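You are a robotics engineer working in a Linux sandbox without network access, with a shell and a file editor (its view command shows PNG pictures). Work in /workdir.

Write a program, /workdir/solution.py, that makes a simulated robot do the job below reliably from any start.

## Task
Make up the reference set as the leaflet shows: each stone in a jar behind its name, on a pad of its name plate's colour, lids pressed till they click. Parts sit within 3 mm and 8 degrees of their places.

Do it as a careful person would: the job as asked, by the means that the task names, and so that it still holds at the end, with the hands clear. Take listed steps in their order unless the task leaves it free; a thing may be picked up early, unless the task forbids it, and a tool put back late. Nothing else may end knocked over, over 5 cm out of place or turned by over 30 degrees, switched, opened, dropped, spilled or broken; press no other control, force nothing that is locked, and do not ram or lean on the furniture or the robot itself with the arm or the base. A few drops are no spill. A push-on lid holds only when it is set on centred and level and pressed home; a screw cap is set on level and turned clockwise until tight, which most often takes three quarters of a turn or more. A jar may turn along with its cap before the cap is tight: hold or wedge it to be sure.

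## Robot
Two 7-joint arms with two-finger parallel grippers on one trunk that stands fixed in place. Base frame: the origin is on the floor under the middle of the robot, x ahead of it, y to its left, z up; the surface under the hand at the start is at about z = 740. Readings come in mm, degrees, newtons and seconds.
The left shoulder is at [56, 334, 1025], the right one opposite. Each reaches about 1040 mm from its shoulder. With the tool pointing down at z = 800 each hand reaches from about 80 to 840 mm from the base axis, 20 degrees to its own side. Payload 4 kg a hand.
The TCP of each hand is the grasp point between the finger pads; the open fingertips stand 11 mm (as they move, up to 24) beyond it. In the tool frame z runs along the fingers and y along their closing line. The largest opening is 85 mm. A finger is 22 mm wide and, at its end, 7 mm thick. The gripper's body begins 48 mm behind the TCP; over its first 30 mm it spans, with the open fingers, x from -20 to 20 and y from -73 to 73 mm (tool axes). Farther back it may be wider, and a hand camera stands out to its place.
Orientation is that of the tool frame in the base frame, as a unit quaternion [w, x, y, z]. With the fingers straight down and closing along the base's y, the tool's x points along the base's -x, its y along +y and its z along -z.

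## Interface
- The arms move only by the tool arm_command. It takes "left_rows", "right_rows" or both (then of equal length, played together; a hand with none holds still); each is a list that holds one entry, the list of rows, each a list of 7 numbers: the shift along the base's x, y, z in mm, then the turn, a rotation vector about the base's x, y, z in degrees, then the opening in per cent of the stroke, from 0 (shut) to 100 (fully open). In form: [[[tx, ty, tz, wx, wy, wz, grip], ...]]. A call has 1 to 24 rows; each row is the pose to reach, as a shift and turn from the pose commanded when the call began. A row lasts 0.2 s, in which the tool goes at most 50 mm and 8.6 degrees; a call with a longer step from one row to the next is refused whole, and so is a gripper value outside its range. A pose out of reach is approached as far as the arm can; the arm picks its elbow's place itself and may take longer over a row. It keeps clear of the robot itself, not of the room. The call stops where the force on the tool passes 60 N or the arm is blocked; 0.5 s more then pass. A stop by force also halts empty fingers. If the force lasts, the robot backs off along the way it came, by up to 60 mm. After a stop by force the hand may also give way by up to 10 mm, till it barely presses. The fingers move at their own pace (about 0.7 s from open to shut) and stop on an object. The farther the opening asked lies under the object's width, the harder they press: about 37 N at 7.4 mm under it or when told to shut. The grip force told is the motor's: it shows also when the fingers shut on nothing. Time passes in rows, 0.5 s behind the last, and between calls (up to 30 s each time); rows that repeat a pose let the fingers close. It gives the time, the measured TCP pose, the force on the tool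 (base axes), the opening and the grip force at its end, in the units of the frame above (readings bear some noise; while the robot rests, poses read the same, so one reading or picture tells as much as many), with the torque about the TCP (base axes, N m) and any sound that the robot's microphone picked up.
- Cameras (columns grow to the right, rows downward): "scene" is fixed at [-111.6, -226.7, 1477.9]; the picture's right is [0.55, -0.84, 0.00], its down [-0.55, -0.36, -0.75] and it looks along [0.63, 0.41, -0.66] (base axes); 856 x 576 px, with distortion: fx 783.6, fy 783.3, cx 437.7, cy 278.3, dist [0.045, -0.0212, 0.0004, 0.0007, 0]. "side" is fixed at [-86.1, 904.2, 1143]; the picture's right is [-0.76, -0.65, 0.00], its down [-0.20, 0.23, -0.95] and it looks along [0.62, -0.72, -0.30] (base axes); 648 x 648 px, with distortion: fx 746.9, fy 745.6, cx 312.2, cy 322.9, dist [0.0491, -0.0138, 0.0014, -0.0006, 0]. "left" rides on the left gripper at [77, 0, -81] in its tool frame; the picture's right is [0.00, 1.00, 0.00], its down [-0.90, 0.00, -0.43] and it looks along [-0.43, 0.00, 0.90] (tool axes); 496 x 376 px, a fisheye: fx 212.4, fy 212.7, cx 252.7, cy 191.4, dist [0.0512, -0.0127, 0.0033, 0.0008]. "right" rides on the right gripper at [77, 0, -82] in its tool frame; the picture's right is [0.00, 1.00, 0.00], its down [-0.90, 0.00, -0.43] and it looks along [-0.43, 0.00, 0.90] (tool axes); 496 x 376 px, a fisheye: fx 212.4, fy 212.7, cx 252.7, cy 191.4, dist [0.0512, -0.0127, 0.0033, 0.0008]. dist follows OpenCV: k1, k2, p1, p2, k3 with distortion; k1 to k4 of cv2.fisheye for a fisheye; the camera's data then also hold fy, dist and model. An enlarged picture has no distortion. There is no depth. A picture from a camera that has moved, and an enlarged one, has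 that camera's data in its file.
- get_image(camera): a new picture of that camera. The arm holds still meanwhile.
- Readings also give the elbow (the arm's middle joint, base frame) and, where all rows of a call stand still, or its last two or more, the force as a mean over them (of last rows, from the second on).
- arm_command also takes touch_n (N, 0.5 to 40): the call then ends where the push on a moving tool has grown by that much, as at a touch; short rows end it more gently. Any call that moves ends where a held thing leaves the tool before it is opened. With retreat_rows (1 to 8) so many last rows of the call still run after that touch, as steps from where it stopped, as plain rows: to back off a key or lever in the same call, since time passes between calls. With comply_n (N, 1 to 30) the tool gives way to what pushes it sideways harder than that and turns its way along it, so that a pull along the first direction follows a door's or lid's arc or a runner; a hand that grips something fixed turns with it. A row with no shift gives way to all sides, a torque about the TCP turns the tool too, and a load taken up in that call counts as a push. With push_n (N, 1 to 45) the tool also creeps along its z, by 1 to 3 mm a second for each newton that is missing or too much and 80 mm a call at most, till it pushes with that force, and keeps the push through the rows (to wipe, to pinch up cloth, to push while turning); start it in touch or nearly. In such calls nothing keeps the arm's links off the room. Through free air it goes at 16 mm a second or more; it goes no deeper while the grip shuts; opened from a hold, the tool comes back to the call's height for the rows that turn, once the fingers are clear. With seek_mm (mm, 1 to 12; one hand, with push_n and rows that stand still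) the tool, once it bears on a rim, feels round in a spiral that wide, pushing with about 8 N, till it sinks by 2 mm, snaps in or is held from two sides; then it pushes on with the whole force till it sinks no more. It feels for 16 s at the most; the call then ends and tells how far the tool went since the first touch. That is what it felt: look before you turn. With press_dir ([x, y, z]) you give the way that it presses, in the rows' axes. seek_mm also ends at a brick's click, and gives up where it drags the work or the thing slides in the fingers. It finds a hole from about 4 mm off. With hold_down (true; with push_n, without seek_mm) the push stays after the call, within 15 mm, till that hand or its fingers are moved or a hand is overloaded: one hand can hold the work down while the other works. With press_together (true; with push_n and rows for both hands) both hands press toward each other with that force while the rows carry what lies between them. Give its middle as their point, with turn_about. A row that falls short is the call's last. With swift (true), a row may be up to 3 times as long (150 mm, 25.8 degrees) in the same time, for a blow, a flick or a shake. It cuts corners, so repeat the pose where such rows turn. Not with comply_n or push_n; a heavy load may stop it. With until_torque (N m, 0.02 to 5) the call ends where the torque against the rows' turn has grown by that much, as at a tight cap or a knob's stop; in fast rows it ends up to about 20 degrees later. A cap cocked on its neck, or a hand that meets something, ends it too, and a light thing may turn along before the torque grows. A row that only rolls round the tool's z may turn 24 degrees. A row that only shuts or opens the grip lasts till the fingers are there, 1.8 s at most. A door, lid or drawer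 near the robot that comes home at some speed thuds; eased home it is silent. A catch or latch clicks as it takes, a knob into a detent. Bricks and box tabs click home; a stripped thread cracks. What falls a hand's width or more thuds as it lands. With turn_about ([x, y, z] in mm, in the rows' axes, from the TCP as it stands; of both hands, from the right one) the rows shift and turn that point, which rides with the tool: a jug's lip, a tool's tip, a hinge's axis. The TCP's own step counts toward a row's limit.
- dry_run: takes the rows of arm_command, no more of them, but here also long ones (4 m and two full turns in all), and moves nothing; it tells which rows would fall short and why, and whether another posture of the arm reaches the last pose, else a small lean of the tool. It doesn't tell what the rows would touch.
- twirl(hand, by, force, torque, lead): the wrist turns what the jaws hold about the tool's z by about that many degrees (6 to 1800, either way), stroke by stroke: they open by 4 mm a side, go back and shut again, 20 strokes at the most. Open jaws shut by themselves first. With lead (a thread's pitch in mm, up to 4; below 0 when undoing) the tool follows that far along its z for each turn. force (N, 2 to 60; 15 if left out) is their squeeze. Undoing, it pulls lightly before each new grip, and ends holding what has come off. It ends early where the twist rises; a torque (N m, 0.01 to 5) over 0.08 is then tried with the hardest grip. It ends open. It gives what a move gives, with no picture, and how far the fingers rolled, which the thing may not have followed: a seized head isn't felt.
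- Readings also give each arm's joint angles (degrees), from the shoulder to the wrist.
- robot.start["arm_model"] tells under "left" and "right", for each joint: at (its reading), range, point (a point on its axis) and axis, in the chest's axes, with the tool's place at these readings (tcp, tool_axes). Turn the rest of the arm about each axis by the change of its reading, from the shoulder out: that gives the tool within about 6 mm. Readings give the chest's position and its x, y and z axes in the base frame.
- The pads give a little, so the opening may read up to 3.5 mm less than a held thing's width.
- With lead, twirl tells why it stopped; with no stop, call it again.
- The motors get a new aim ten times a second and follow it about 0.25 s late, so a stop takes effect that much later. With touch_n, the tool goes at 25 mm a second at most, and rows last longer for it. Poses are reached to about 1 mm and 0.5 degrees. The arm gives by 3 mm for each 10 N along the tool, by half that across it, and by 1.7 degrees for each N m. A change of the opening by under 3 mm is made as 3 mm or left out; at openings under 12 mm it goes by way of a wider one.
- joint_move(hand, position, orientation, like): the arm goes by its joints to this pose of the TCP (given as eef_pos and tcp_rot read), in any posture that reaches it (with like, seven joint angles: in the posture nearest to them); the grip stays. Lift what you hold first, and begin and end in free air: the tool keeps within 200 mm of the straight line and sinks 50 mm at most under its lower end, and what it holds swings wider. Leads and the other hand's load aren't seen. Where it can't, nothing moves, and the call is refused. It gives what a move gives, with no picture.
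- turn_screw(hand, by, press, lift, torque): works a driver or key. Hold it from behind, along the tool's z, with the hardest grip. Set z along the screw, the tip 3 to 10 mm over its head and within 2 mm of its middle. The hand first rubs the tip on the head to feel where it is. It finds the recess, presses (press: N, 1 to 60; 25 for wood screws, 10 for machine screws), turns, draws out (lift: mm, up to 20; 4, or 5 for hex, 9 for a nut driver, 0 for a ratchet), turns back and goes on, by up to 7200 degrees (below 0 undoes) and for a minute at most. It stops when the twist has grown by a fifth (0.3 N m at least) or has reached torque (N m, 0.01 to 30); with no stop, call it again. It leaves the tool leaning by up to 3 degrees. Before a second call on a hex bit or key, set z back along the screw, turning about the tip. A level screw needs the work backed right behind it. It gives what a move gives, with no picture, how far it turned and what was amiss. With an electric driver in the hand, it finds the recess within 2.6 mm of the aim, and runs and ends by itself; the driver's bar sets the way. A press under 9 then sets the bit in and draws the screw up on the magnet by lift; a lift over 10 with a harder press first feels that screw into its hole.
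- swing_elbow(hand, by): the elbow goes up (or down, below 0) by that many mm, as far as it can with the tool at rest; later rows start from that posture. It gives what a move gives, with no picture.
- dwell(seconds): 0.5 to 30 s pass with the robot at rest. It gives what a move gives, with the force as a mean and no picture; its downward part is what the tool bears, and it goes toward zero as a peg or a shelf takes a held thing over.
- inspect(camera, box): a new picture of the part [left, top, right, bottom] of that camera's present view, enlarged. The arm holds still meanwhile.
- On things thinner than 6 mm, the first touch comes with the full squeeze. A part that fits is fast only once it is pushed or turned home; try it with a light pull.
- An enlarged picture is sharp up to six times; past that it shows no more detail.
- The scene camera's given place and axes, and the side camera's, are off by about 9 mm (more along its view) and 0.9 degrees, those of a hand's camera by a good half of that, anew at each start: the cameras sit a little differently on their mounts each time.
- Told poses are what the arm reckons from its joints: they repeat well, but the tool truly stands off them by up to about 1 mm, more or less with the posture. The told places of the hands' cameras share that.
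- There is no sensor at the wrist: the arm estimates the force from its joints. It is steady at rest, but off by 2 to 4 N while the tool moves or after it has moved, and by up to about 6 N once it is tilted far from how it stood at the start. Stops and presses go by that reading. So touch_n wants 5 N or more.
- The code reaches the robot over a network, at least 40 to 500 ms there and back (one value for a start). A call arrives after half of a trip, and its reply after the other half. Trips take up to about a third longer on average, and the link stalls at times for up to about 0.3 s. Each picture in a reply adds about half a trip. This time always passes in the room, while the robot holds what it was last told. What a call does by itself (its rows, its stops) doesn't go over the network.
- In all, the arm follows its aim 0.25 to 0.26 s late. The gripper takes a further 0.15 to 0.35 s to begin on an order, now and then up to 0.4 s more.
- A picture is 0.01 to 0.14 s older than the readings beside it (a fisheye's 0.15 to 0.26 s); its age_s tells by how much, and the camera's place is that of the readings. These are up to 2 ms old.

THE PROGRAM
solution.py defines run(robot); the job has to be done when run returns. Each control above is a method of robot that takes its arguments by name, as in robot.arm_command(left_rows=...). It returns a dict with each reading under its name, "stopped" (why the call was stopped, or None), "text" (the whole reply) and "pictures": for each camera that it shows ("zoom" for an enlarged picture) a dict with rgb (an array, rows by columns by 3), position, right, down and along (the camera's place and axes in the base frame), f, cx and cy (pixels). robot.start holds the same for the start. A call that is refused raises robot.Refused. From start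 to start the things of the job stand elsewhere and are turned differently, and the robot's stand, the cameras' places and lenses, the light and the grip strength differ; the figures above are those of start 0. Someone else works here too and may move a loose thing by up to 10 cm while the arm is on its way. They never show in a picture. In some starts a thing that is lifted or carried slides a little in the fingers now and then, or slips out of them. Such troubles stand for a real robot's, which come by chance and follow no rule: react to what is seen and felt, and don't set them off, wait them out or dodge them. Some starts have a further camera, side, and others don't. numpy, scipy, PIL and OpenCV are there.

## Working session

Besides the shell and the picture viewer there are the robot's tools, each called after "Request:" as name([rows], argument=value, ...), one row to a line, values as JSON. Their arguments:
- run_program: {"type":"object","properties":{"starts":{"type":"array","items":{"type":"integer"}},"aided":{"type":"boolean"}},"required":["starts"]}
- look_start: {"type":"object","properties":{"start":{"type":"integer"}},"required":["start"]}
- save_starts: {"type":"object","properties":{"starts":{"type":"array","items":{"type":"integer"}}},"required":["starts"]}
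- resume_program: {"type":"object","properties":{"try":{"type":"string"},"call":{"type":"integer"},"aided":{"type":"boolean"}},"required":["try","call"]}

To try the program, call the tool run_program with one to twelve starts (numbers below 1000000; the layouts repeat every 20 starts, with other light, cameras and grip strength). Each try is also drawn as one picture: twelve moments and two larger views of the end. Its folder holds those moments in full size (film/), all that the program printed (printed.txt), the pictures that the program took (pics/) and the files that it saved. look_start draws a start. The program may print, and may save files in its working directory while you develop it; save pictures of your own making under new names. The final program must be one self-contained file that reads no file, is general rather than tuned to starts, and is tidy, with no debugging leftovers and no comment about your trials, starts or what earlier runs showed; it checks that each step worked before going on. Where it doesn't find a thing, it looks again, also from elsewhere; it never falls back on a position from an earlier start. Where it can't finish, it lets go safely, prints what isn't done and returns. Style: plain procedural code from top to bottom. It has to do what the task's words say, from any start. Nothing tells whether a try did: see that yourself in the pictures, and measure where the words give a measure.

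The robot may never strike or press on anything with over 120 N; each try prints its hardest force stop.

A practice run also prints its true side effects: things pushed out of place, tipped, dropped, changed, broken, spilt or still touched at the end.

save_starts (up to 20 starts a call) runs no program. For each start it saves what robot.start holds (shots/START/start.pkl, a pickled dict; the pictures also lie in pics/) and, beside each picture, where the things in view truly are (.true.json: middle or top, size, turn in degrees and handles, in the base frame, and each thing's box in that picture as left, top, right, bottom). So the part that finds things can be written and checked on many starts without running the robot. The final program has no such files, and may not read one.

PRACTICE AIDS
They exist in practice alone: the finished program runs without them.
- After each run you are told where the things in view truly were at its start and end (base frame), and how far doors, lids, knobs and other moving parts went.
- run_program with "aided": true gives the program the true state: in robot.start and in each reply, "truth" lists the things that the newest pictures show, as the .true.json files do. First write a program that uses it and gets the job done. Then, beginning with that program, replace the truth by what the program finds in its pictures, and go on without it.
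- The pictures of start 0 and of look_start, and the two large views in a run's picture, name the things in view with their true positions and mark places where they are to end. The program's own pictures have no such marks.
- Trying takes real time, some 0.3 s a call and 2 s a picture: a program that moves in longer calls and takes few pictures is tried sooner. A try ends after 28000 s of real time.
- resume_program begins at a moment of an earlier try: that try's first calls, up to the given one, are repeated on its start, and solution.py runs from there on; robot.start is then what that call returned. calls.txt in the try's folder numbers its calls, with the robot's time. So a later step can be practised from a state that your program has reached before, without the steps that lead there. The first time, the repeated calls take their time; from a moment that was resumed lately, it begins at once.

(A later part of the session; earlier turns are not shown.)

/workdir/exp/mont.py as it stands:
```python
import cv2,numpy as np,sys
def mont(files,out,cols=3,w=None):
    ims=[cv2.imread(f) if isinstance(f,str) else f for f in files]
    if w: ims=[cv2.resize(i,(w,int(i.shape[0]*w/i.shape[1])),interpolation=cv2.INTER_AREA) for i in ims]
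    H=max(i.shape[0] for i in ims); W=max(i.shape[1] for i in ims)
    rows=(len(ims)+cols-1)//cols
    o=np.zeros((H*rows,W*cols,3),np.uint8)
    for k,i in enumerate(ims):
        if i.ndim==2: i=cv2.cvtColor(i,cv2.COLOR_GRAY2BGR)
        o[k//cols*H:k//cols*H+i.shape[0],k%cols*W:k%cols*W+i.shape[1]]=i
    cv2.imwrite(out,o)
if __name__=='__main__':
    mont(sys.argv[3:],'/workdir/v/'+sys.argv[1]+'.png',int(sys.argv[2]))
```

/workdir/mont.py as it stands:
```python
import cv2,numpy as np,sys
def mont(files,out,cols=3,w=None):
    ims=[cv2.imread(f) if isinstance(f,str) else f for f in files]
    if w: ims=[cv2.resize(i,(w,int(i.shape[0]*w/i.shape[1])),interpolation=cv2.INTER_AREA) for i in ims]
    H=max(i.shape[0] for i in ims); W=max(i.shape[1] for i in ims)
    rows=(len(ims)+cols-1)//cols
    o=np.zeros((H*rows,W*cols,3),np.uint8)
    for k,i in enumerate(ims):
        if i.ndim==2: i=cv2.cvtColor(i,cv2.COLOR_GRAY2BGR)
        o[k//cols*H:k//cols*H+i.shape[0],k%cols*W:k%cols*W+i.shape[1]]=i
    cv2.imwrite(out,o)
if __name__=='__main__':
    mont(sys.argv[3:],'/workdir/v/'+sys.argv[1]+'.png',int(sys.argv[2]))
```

View /workdir/v/a.png

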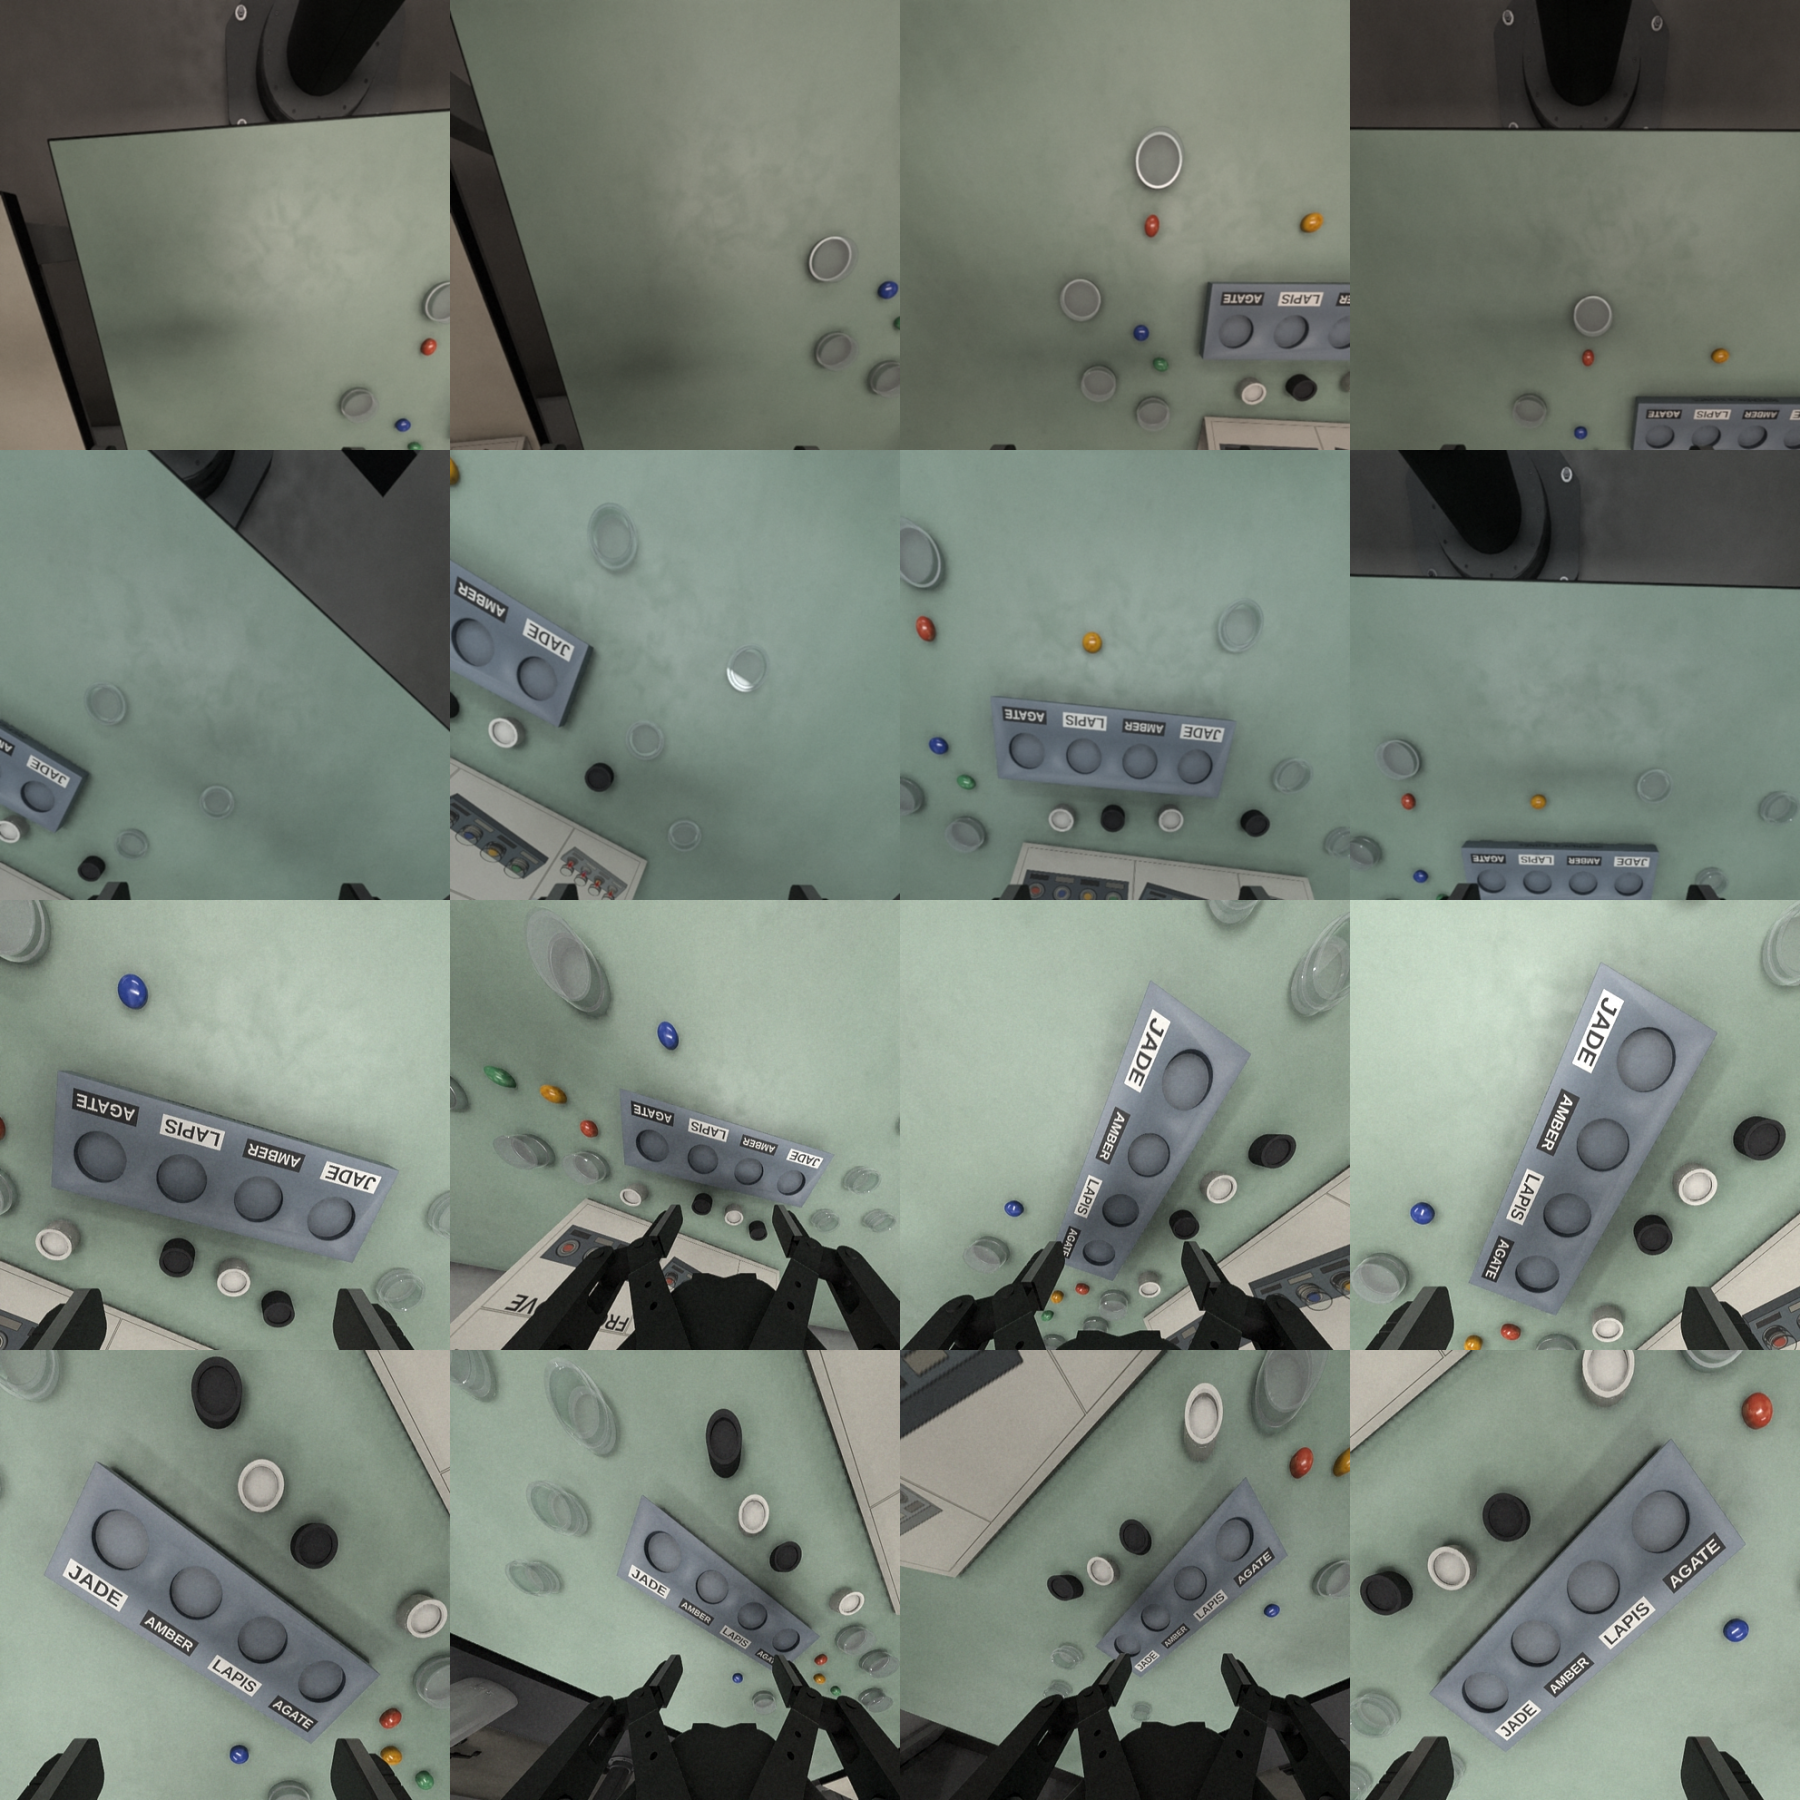

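```bash
cd /workdir; ls -la . src exp | head -100; cat src/p1_head.py
```

```text
.:
total 56
drwxr-xr-x 10 agent agent 4096 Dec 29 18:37 .
drwxr-xr-x 22 root  root  4096 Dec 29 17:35 ..
drwxr-xr-x  2 agent agent 4096 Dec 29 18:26 __pycache__
-rw-r--r--  1 agent agent  331 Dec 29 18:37 cl.py
drwxr-xr-x  2 agent agent 4096 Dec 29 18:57 exp
-rw-r--r--  1 agent agent  661 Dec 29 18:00 mont.py
drwxr-xr-x  2 agent agent 4096 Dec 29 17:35 pics
drwxr-xr-x 31 agent agent 4096 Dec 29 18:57 runs
drwxr-xr-x 22 agent agent 4096 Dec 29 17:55 shots
-rw-r--r--  1 agent agent  660 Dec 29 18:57 solution.py
drwxr-xr-x  2 agent agent 4096 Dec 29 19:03 src
drwxr-xr-x  3 agent agent 4096 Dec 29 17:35 start0
-rw-r--r--  1 agent agent  695 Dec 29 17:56 summ.py
drwxr-xr-x  2 agent agent 4096 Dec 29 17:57 v

exp:
total 68
drwxr-xr-x  2 agent agent 4096 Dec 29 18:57 .
drwxr-xr-x 10 agent agent 4096 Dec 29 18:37 ..
-rw-r--r--  1 agent agent 2773 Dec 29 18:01 base.py
-rw-r--r--  1 agent agent  338 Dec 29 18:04 cal0.pkl
-rw-r--r--  1 agent agent 1950 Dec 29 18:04 cal1.py
-rw-r--r--  1 agent agent 1579 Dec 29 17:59 e1.py
-rw-r--r--  1 agent agent 1532 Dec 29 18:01 e2.py
-rw-r--r--  1 agent agent 2422 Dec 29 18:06 e3.py
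-rw-r--r--  1 agent agent 2011 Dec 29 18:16 e4.py
-rw-r--r--  1 agent agent 1358 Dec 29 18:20 e5.py
-rw-r--r--  1 agent agent  862 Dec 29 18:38 e6.py
-rw-r--r--  1 agent agent  660 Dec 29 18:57 e7.py
-rw-r--r--  1 agent agent 2062 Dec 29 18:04 geo.py
-rw-r--r--  1 agent agent  710 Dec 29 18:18 j7.py
-rw-r--r--  1 agent agent  661 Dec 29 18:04 mont.py
-rw-r--r--  1 agent agent 1112 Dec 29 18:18 ortho.py
-rw-r--r--  1 agent agent 1598 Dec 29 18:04 prof.py

src:
total 56
drwxr-xr-x  2 agent agent  4096 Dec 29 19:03 .
drwxr-xr-x 10 agent agent  4096 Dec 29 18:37 ..
-rw-r--r--  1 agent agent  9769 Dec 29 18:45 aid_task.py
-rw-r--r--  1 agent agent  1580 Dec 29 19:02 off.py
-rw-r--r--  1 agent agent  3591 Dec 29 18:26 p1_head.py
-rw-r--r--  1 agent agent  7812 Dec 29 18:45 p2_motion.py
-rw-r--r--  1 agent agent 10619 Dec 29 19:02 p3_camera.py
-rw-r--r--  1 agent agent   802 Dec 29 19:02 t1.py
-rw-r--r--  1 agent agent   501 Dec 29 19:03 t2.py
"""Makes up the gemstone reference set in the leaflet's order: jars, pads, stones, lids.

Lengths are in mm and angles in degrees. A pose is [x, y, z, yaw, pitch, roll] of the TCP, with the
fingers straight down at zero pitch and roll. Heights of parts are counted from the table.
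"""
from types import SimpleNamespace

import cv2
import numpy as np
from scipy.optimize import least_squares
from scipy.spatial.transform import Rotation

HANDS = ('left', 'right')
SIDE = {'left': 1, 'right': -1}
SHOULDER = {'left': np.array([56., 334.]), 'right': np.array([56., -334.])}
PARKING = {'left': np.array([380., 560.]), 'right': np.array([350., -470.])}
FINGERS_DOWN = Rotation.from_euler('y', 180, degrees=True)
STROKE = 85.
# How far the fingertips stand beyond the TCP, against the opening.
TIP_REACH = ([0, 16, 32, 40, 45, 55, 70, 85], [24.2, 24.3, 23.4, 22.6, 22., 20.2, 16.4, 10.9])
HIGH = 290.

# The holder's frame: x runs from JADE to AGATE, y away from the name plates.
HOLDER_SIZE = (270., 90., 25.)
SLOT_X = (-99., -33., 33., 99.)
POCKET_Y, POCKET_RADIUS = 10., 20.5
PLATE_Y, PLATE_SIZE, PLATE_TOP = -29.07, (48., 15.), 25.75
PLATE_SHADE = (1, -1, 1, -1)
LEAFLET_WIDTH, LEAFLET_HEIGHT, LEAFLET_DEPTH, LEAFLET_SLOPE = 420., 265., 215., np.radians(61)

STEPS = (('jar',) * 4,
         ('white pad', 'black pad', 'white pad', 'black pad'),
         ('jade', 'amber', 'lapis', 'agate'),
         ('lid',) * 4)


def part_kind(family, size, hold, squeeze, seat):
    """Size is length, width and height; hold and seat are heights of the fingertips and the underside."""
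    return SimpleNamespace(family=family, length=size[0], width=size[1], height=size[2],
                           hold=hold, squeeze=squeeze, seat=seat)


KINDS = {'jar': part_kind('jar', (45, 45, 22), 11.5, 8, 16),
         'white pad': part_kind('pad', (32, 32, 22), 12, 8, 20),
         'black pad': part_kind('pad', (32, 32, 22), 12, 8, 20),
         'jade': part_kind('stone', (22, 17, 12), 1, 4, 38),
         'amber': part_kind('stone', (21, 19, 13), 1, 4, 38),
         'lapis': part_kind('stone', (20, 20, 11), 1, 4, 38),
         'agate': part_kind('stone', (22, 16, 12), 1, 4, 38),
         'lid': part_kind('lid', (46, 46, 24), 7, 8, 32)}

# All that the program has found out so far; begin() fills it.
world = SimpleNamespace()


class Setback(Exception):
    """A step didn't go as planned and has to be looked at again."""


# ---------------------------------------------------------------- geometry

def heading(yaw):
    return np.array([np.cos(np.radians(yaw)), np.sin(np.radians(yaw))])


def wrap(angle, period=360):
    return (angle + period / 2) % period - period / 2


def distance(a, b):
    return float(np.hypot(a[0] - b[0], a[1] - b[1]))


def from_frame(points, frame):
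    """Takes points from a level frame [x, y, yaw] to the base frame."""
    points = np.array(points, float)
    c, s = heading(frame[2])
    points[..., :2] = points[..., :2] @ np.array([[c, s], [-s, c]]) + frame[:2]
    return points


def into_frame(points, frame):
    points = np.array(points, float)
    c, s = heading(frame[2])
    points[..., :2] = (points[..., :2] - frame[:2]) @ np.array([[c, -s], [s, c]])
    return points


def slot_place(slot):
    return from_frame([SLOT_X[slot], POCKET_Y], world.holder)


def tip_reach(gap):
    return float(np.interp(gap, *TIP_REACH))


def attitude(pose):
    return Rotation.from_euler('ZYX', pose[3:], degrees=True) * FINGERS_DOWN


def pose_at(hand, place, height, yaw):
    return np.array([place[0], place[1], world.arms[hand].table + height, yaw, 0., 0.])
```

```bash
cd /workdir/src; cat p2_motion.py
```

```text
# ---------------------------------------------------------------- moving the arms

def reading(hand, name):
    return world.readings[f'{hand}_{name}']


def measured_pose(hand, near_yaw):
    w, x, y, z = reading(hand, 'tcp_rot')
    angles = (Rotation.from_quat([x, y, z, w]) * FINGERS_DOWN.inv()).as_euler('ZYX', degrees=True)
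    angles[0] = near_yaw + wrap(angles[0] - near_yaw)
    return np.r_[reading(hand, 'eef_pos'), angles]


def rows_for(hand, poses):
    arm = world.arms[hand]
    back = attitude(arm.aim).inv()
    rows = [np.r_[pose[:3] - arm.aim[:3], (attitude(pose) * back).as_rotvec(degrees=True), arm.grip].tolist()
            for pose in poses]
    return {f'{hand}_rows': [rows]}


def command(hand, poses, **options):
    """Plays the poses as one call and keeps track of where the arm is aiming afterwards."""
    arm = world.arms[hand]
    reply = world.robot.arm_command(**rows_for(hand, poses), **options)
    world.readings.update(reply)
    arm.pose = measured_pose(hand, (arm.aim[3] + poses[-1][3]) / 2)
    error = arm.pose - poses[-1]
    arm.aim = poses[-1] + np.where((np.abs(error) > 1.5) | bool(reply['stopped']), error, 0.2 * error)
    return reply


def move(hand, goal, step=40., **options):
    """Goes to the pose in a straight line; returns why it was stopped, or None."""
    while True:
        start = world.arms[hand].aim
        span = goal - start
        count = int(np.ceil(max(np.linalg.norm(span[:3]) / step, np.linalg.norm(span[3:]) / 8, 1)))
        poses = [start + span * (i + 1) / count for i in range(min(count, 20))]
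        reply = command(hand, poses + poses[-1:] * 2, **options)
        if reply['stopped'] or count <= 20:
            return reply['stopped']
        if np.abs(world.arms[hand].pose - poses[-1]).max() > 10:
            return 'out of reach'


def go(hand, goal):
    """A move through free air, which has to arrive."""
    for _ in range(2):
        stopped = move(hand, goal)
        if stopped:
            raise Setback(f'the {hand} hand was stopped: {stopped}')
        if np.abs(world.arms[hand].pose - goal).max() < 1.5:
            return
    if np.abs(world.arms[hand].pose - goal).max() > 10:
        raise Setback(f'the {hand} hand fell short')


def at_height(hand, height):
    goal = world.arms[hand].aim.copy()
    goal[2] = world.arms[hand].table + height
    return goal


def height_of(hand):
    return world.arms[hand].pose[2] - world.arms[hand].table


def lower(hand, goal, force=6.):
    """Goes down gently till the goal or a touch; returns how far short of the goal it ended."""
    move(hand, goal, step=3., touch_n=force)
    return world.arms[hand].pose[2] - goal[2]


def set_gap(hand, gap):
    arm = world.arms[hand]
    arm.grip = float(np.clip(100 * gap / STROKE, 0, 100))
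    command(hand, [arm.aim] * 3)
    return reading(hand, 'finger_gap')


def azimuth(hand, place):
    dx, dy = place[:2] - SHOULDER[hand]
    return np.degrees(np.arctan2(dy, dx))


def wrist_yaws(hand, place, yaw, period):
    """All yaws equal to this one, up to the period, that the wrist can take at the place."""
    return [y for y in wrap(yaw, period) + np.arange(-360, 361, period)
            if 15 <= SIDE[hand] * (y - azimuth(hand, place)) <= 265]


def easy_yaw(hand, place):
    """The yaw nearest to straight ahead that the wrist can take at the place."""
    return SIDE[hand] * max(0., SIDE[hand] * azimuth(hand, place) + 15)


def reach_at(height):
    return np.sqrt(733. ** 2 - (height + 25) ** 2)


def reaches(hand, place):
    return distance(place, SHOULDER[hand]) < reach_at(90) and place[0] > 200


def pulled_in(hand, place, height):
    """The nearest place that the hand reaches with ease at this height."""
    span = place[:2] - SHOULDER[hand]
    return SHOULDER[hand] + span * min(1., (reach_at(height) - 15) / np.linalg.norm(span))


def hand_points(pose, gap):
    """Points on the outside of the fingers, the gripper, the wrist and the camera."""
    tip, half = tip_reach(gap), gap / 2
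    outline = [(tip, half), (tip, half + 7), (tip - 18, half + 9), (tip - 34, half + 16), (-30, 58), (-48, 73)]
    points = [(x, side * y, z) for z, y in outline for x in (-11, 0, 11) for side in (-1, 1)]
    points += [(x, y, z) for x in (-20, 20) for y in (-73, -35, 0, 35, 73) for z in (-48, -78)]
    points += [(x, y, z) for x in (58, 105) for y in (-20, 20) for z in (-68, -110)]
    points += [(*(radius * heading(a)), z) for a in range(0, 360, 30) for radius, z in ((50, -80), (65, -140))]
    points += [(110, y, -145) for y in (-45, 0, 45)]
    return attitude(pose).apply(points) + pose[:3]


def leaflet_room(points):
    """Least distance of the points, with z counted from the table, from the leaflet and its stand."""
    if world.leaflet is None:
        return np.inf
    back, along, up = into_frame(points, world.leaflet).T
    return np.max([up * np.cos(LEAFLET_SLOPE) - back * np.sin(LEAFLET_SLOPE), back - LEAFLET_DEPTH,
                   np.abs(along) - LEAFLET_WIDTH / 2, up - LEAFLET_HEIGHT], 0).min()


def room(points, apart_from=None):
    """Least distance of the points from all that stands on the table, but for one part or slot."""
    posts = [(part.place, part.radius, part.top) for part in world.parts if part is not apart_from]
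    posts += [(slot_place(slot), 23, KINDS[STEPS[layers - 1][slot]].seat + KINDS[STEPS[layers - 1][slot]].height)
              for slot, layers in enumerate(world.layers) if layers and slot != apart_from]
    rooms = [np.maximum(np.linalg.norm(points[:, :2] - place, axis=1) - radius, points[:, 2] - top).min()
             for place, radius, top in posts]
    if not isinstance(apart_from, int):
        x, y, z = into_frame(points, world.holder).T
        rooms.append(np.max([np.abs(x) - HOLDER_SIZE[0] / 2, np.abs(y) - HOLDER_SIZE[1] / 2,
                             z - HOLDER_SIZE[2]], 0).min())
    return min(rooms + [leaflet_room(points) - 8])


def yaw_room(hand, place, height, gap, yaw, apart_from):
    """Ranks a yaw by the room that it leaves round the hand, then by how little the wrist has to turn."""
    points = hand_points(np.array([place[0], place[1], height, yaw, 0, 0]), gap)
    return min(room(points, apart_from), 14.) - 0.005 * abs(yaw - world.arms[hand].aim[3])


def travel(hand, goal):
    """Rises, crosses over, round the leaflet if need be, and comes down to the goal."""
    arm = world.arms[hand]
    start, end = arm.aim.copy(), goal.copy()
    start[2] = end[2] = max(start[2], goal[2])
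    if start[2] > arm.aim[2] + 3:
        start[:2] = pulled_in(hand, start, start[2] - arm.table)
        if distance(start, arm.aim) > 1 and height_of(hand) < 85:
            go(hand, at_height(hand, 90))
    if end[2] > goal[2] + 3:
        end[:2] = pulled_in(hand, end, end[2] - arm.table)

    def room_on_way(a, b):
        return min(leaflet_room(hand_points(pose - [0, 0, arm.table, 0, 0, 0], STROKE * arm.grip / 100))
                   for pose in np.linspace(a, b, 25))

    way = [start, end]
    if world.leaflet is not None:
        enough = min(20, room_on_way(start, start) - 2, room_on_way(end, end) - 2)
        for back in (50, 100, 150, 200, 250):
            if room_on_way(*way[len(way) // 2 - 1:len(way) // 2 + 1]) > enough:
                break
            shift = np.r_[-back * heading(world.leaflet[2]), 0, 0, 0, 0]
            way = [start, start + shift, end + shift, end]
    for pose in way + [goal]:
        if np.abs(pose - arm.aim).max() > 0.5:
            go(hand, pose)


def park(hand):
    travel(hand, pose_at(hand, PARKING[hand], HIGH, easy_yaw(hand, PARKING[hand])))


def take_turn(hand):
    """Gets the other arm out of this one's way."""
    other = HANDS[1 - HANDS.index(hand)]
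    if distance(world.arms[other].aim, PARKING[other]) > 10:
        park(other)
```

```bash
cd /workdir/src; cat p3_camera.py; cat off.py t1.py t2.py
```

```text
# ---------------------------------------------------------------- the hand cameras

def make_view(hand, picture):
    """Splits a picture into log brightness and two log colour ratios: red and blue against green."""
    tones = np.log(picture['rgb'].astype(np.float32) + 8)
    u, _, vt = np.linalg.svd([picture['right'], picture['down'], picture['along']])
    return SimpleNamespace(hand=hand, pose=world.arms[hand].pose.copy(), axes=u @ vt,
                           place=np.array(picture['position'], float), focal=picture['f'],
                           middle=np.array([picture['cx'], picture['cy']]), light=tones.mean(2),
                           colour=tones[..., ::2] - tones[..., 1:2], size=np.array(tones.shape[1::-1]))


def look(hand, centre, radius):
    """An enlarged picture of the space round a point."""
    arm = world.arms[hand]
    lens = arm.lens
    rim = np.array([[*(centre[:2] + radius * heading(a)), arm.table + centre[2] + up]
                    for a in range(0, 360, 20) for up in (-13, 13)])
    rays = (attitude(arm.pose).inv().apply(rim - arm.pose[:3]) - arm.eye) @ arm.eye_axes.T - arm.mount[:3]
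    across = np.hypot(rays[:, 0], rays[:, 1])[:, None] + 1e-9
    angle = np.minimum(np.arctan2(across, rays[:, 2:]), 1.4)
    bent = angle * np.polyval([*lens['dist'][3::-1], 1], angle ** 2)
    pixels = [lens['cx'], lens['cy']] + lens['f'] * bent * rays[:, :2] / across
    size = np.array(lens['rgb'].shape[1::-1])
    low = np.clip(pixels.min(0), 0, size - 40)
    high = np.clip(pixels.max(0), low + 40, size)
    reply = world.robot.inspect(camera=hand, box=[int(edge) for edge in (*low, *high)])
    return make_view(hand, reply['pictures']['zoom'])


def camera_of(view, mount=None):
    """The camera's true axes and place, with z counted from the table."""
    arm = world.arms[view.hand]
    mount = arm.mount if mount is None else mount
    return (cv2.Rodrigues(np.radians(mount[3:]))[0] @ view.axes,
            view.place + mount[:3] @ view.axes - [0, 0, arm.table])


def project(view, points, mount=None):
    axes, place = camera_of(view, mount)
    rays = (points - place) @ axes.T
    return view.middle + view.focal * rays[..., :2] / np.maximum(rays[..., 2:], 1)


def in_picture(view, pixels):
    return ((pixels > 2) & (pixels < view.size - 3)).all(-1)


def sample(image, pixels):
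    """The image's values at an array of pixels with two leading axes."""
    return cv2.remap(image, pixels.astype(np.float32), None, cv2.INTER_LINEAR, borderMode=cv2.BORDER_REPLICATE)


def blurred(image, sigma):
    return cv2.GaussianBlur(image, (0, 0), sigma)


def level_grid(centre, half, step, height):
    """Points of a level square; the first axis runs along x and the second along y."""
    steps = np.arange(-half, half + step / 2, step)
    x, y = np.meshgrid(centre[0] + steps, centre[1] + steps, indexing='ij')
    return np.dstack([x, y, np.full_like(x, height)])


def clear_of_hand(view, points):
    """Which points are in the picture and short of the direction in which the fingers begin."""
    rays = attitude(view.pose).inv().apply((points - camera_of(view)[1]).reshape(-1, 3)).reshape(points.shape)
    return in_picture(view, project(view, points)) & (-rays[..., 0] < 0.64 * rays[..., 2])


def greenness(view):
    return -view.colour.mean(2)


def normals_in(view, points, normals):
    """Where level edges show, which way they face in the picture, and the pixels per mm across them."""
    pixels = project(view, points)
    along = project(view, points + 0.1 * np.cross([0, 0, 1], normals)) - pixels
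    across = along[:, ::-1] * [1, -1] / (np.linalg.norm(along, axis=1)[:, None] + 1e-9)
    scale = 10 * ((project(view, points + 0.1 * normals) - pixels) * across).sum(1)
    return pixels, across * np.sign(scale)[:, None], np.abs(scale)


def steepest_steps(image, pixels, across, window, signs):
    """Searches across each edge for the steepest step of its sign; gives its place and its size."""
    offsets = np.linspace(-1, 1, 41) * window[:, None]
    probes = pixels[:, None] + offsets[..., None] * across[:, None]
    nudge = 0.7 * across[:, None]
    slope = (sample(image, probes + nudge) - sample(image, probes - nudge)) * signs[:, None]
    best = slope.argmax(1)[:, None]
    size = np.take_along_axis(slope, best, 1)
    weight = np.clip(slope - size / 2, 0, None) * (np.abs(offsets - np.take_along_axis(offsets, best, 1)) < 2)
    offset = (weight * offsets).sum(1) / (weight.sum(1) + 1e-9)
    return pixels + offset[:, None] * across, (size * (best > 0) * (best < 40))[:, 0]


# ---------------------------------------------------------------- finding the holder

def rectangle(centre, size, height):
    """Points along a level rectangle's sides, and their outward normals."""
    points, normals = [], []
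    for axis in (0, 1):
        for side in (-1, 1):
            for along in np.arange(2 - size[1 - axis] / 2, size[1 - axis] / 2 - 1.9, (1., 2.)[axis]):
                offset, normal = np.zeros(3), np.zeros(3)
                offset[axis], offset[1 - axis], normal[axis] = side * size[axis] / 2, along, side
                points.append(offset + [*centre, height])
                normals.append(normal)
    return np.array(points), np.array(normals)


def holder_edges():
    """The edges of the four plates (groups 0 to 3) and of the top face (group 4), in the holder's frame."""
    shapes = [rectangle((x, PLATE_Y), PLATE_SIZE, PLATE_TOP) for x in SLOT_X]
    shapes.append(rectangle((0, 0), HOLDER_SIZE[:2], HOLDER_SIZE[2]))
    groups = np.concatenate([np.full(len(points), k) for k, (points, _) in enumerate(shapes)])
    return np.vstack([s[0] for s in shapes]), np.vstack([s[1] for s in shapes]), groups


def match_holder(view, holder, window):
    """Pairs points on the holder's edges with steps in the picture, within the window in mm."""
    model, normals, groups = HOLDER_EDGES
    points, normals = from_frame(model, holder), from_frame(normals, [0, 0, holder[2]])
    pixels, across, scale = normals_in(view, points, normals)
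    window = np.clip(window * scale, 2.5, 40)
    signs = np.array([-shade for shade in PLATE_SHADE] + [1])[groups]
    on_plate, plate_step = steepest_steps(blurred(view.light, 0.7), pixels, across, window, signs)
    on_rim, rim_step = steepest_steps(blurred(greenness(view), 1.), pixels, across, window, signs)
    far_side = ((camera_of(view)[1] - points) * normals).sum(1) < 0
    good = np.where(groups < 4, plate_step > 0.07, (rim_step > 0.025) & far_side) & in_picture(view, pixels)
    found = np.where((groups < 4)[:, None], on_plate, on_rim)
    return SimpleNamespace(view=view, model=model[good], groups=groups[good], found=found[good],
                           across=(across / np.maximum(scale, 0.3)[:, None])[good], scale=scale[good])


def misfit(match, holder, mount=None):
    """How far the matched steps lie from the holder's edges, in mm."""
    return ((project(match.view, from_frame(match.model, holder), mount) - match.found) * match.across).sum(1)


def plates_matched(match, holder, tolerance):
    close = np.abs(misfit(match, holder)) < tolerance
    ends = np.abs(np.abs(match.model[:, 1] - PLATE_Y) - PLATE_SIZE[1] / 2) > 0.1
    return sum((close & (match.groups == k) & ends).sum() >= 8 and (close & (match.groups == k) & ~ends).sum() >= 20
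               for k in range(4))


def fit_holder(view, holder, windows):
    """Refines the holder's frame in one picture; also tells how many plates bear it out."""
    for window in windows:
        match = match_holder(view, holder, window)
        if len(match.model) < 40:
            return holder, 0
        weight = np.where(match.groups < 4, 1., 0.5)
        holder = least_squares(lambda h: weight * misfit(match, h), holder, loss='cauchy', f_scale=window / 5).x
    return holder, plates_matched(match, holder, 0.5 if world.arms[view.hand].calibrated else 1.5)


def holder_stencils(yaw):
    """What plates and outline look like from above, at 2 mm a cell."""
    x, y, _ = into_frame(level_grid((0, 0), 150, 2, 0), [0, 0, yaw]).transpose(2, 0, 1)
    plates = np.zeros_like(x)
    for middle, shade in zip(SLOT_X, PLATE_SHADE):
        outside = np.maximum(np.abs(x - middle) - PLATE_SIZE[0] / 2, np.abs(y - PLATE_Y) - PLATE_SIZE[1] / 2)
        plates += shade * (2. * (outside < 0) - (outside < 5))
    outside = np.maximum(np.abs(x) - HOLDER_SIZE[0] / 2, np.abs(y) - HOLDER_SIZE[1] / 2)
    return np.dstack([plates, 0.3 * np.sign(outside) * (np.abs(outside) < 7)]).astype(np.float32)


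def search_holder(view, around, least_plates):
    """Looks for the holder anywhere within 200 mm of a place, turned any way."""
    grid = level_grid(around, 350, 2, HOLDER_SIZE[2])
    pixels = project(view, grid)
    seen = in_picture(view, pixels)
    if seen.sum() < 2000:
        return None
    light, green = sample(blurred(view.light, 1), pixels), sample(blurred(greenness(view), 1.5), pixels)
    features = np.dstack([np.clip(light - blurred(light, 6), -0.3, 0.3),
                          np.clip(4 * (green - blurred(green, 6)), -0.3, 0.3)]) * seen[..., None]
    guesses = []
    for yaw in range(-180, 180, 4):
        scores = cv2.matchTemplate(features.astype(np.float32), holder_stencils(yaw), cv2.TM_CCORR)
        i, j = np.unravel_index(scores.argmax(), scores.shape)
        guesses.append((scores[i, j], *grid[i + 75, j + 75, :2], yaw))
    holder, plates = fit_holder(view, np.array(max(guesses)[1:]), (5, 3, 1.5, 1))
    return holder if plates >= least_plates else None


def fit_mount(hand, views):
    """Finds how the camera really sits on the hand from pictures of the holder; tells if they all agree."""
    arm = world.arms[hand]
    holders = [search_holder(view, world.holder, 2) for view in views]
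    seen = [(view, holder) for view, holder in zip(views, holders) if holder is not None]
    if len(seen) < 5:
        return False
    matches = [match_holder(view, holder, 1.5) for view, holder in seen]
    guess = np.r_[arm.mount, seen[0][1]]
    for window in (2, 1, 1):
        def errors(x):
            return np.concatenate([np.where(m.groups < 4, 1., 0.5) * misfit(m, x[6:], x[:6]) for m in matches])
        guess = least_squares(errors, guess, loss='soft_l1', f_scale=0.3).x
        arm.mount = guess[:6]
        matches = [match_holder(view, guess[6:], window) for view, _ in seen]
    agree = sum(plates_matched(match, guess[6:], 1.) >= 2 for match in matches)
    if agree < len(seen):
        arm.mount = np.zeros(6)
        return False
    world.holder, arm.calibrated = guess[6:], True
    return True


HOLDER_EDGES = holder_edges()

import glob,pickle,time,sys,os
for f in ('p1_head','p2_motion','p3_camera','p4_parts'):
    if os.path.exists(f'/workdir/src/{f}.py'): exec(compile(open(f'/workdir/src/{f}.py').read(),f,'exec'))
sys.path.insert(0,'/workdir')
from mont import mont
np.set_printoptions(suppress=True,linewidth=250,precision=2)
RUNS=sorted(glob.glob('/workdir/runs/009_*')+glob.glob('/workdir/runs/011_*'),key=lambda r:int(r.split('start')[1]))
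def reset(run,cal=True):
    world.arms={h:SimpleNamespace(table=740.,mount=np.zeros(6),calibrated=False,pose=None) for h in HANDS}
    world.parts=[]; world.leaflet=None; world.holder=None; world.layers=[0]*4; world.green={}
    if cal and os.path.exists(run+'/cal.pkl'):
        m=pickle.load(open(run+'/cal.pkl','rb'))
        for h in HANDS: world.arms[h].mount=m[h]; world.arms[h].calibrated=True
        world.holder=m['holder']
def load(f):
    d=pickle.load(open(f,'rb')); world.arms[d['hand']].pose=d['pose']
    v=make_view(d['hand'],d['pic']); v.d=d; v.name=f.split('runs/')[1].replace('_start','s')[:-4]; v.rgb=d['pic']['rgb']; return v
def views(run,tag): return (load(f) for f in sorted(glob.glob(f'{run}/v*_{tag}.pkl')))
NAMES={'jar':'gem jar','white pad':'jar pad','black pad':'jar pad','lid':'jar lid'}
def tr(v,kind,c=None):
    L=[t for t in v.d['truth'] if NAMES.get(kind,kind) in t['name']]
    if not L: return None
    if c is None: return L[0]
    return min(L,key=lambda t:np.linalg.norm((np.array(t['centre'])-[0,0,740])[:len(c)]-c))
def th(v):
    t=tr(v,'holder'); return None if t is None else np.r_[t['centre'][:2],t['yaw']]
from off import *
for run in RUNS:
    reset(run,False); t0=time.time(); out=[]
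    for v in views(run,'survey'):
        h=search_holder(v,camera_of(v)[1][:2]+[50,0],3)
        out.append('-' if h is None else str((h-th(v)+180)%360-180))
        if h is not None: world.holder=h
    print(run[-11:],round(time.time()-t0,1),*out)
    V=list(views(run,'cal')); res={}
    for hand in ('right','left'):
        t0=time.time(); W=[v for v in V if v.hand==hand]; ok=fit_mount(hand,W); res[hand]=world.arms[hand].mount; res['holder']=world.holder
        E=np.array([fit_holder(v,world.holder,(1.5,1))[0]-world.holder for v in W])
        print('   ',hand,ok,world.arms[hand].mount,world.holder-th(W[0]),'view spread',np.abs(E).max(0),round(time.time()-t0,1))
    pickle.dump(res,open(run+'/cal.pkl','wb'))
from off import *
run=RUNS[2]; reset(run,False)
ims=[v.rgb[...,::-1].copy() for v in views(run,'survey')]
for v in list(views(run,'survey'))[6:]:
    h=th(v)
    for w in (5,3,1.5,1):
        h,n=fit_holder(v,h,(w,)); m=match_holder(v,h,w); print(h,n,np.bincount(m.groups),np.median(np.abs(misfit(m,h))))
run=RUNS[1]; reset(run,False)
V=[v for v in views(run,'cal') if v.hand=='right']
for v in V: print(search_holder(v,th(v),2),th(v)); ims.append(v.rgb[...,::-1].copy())
mont(ims,'../v/a.png',4,450)
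```

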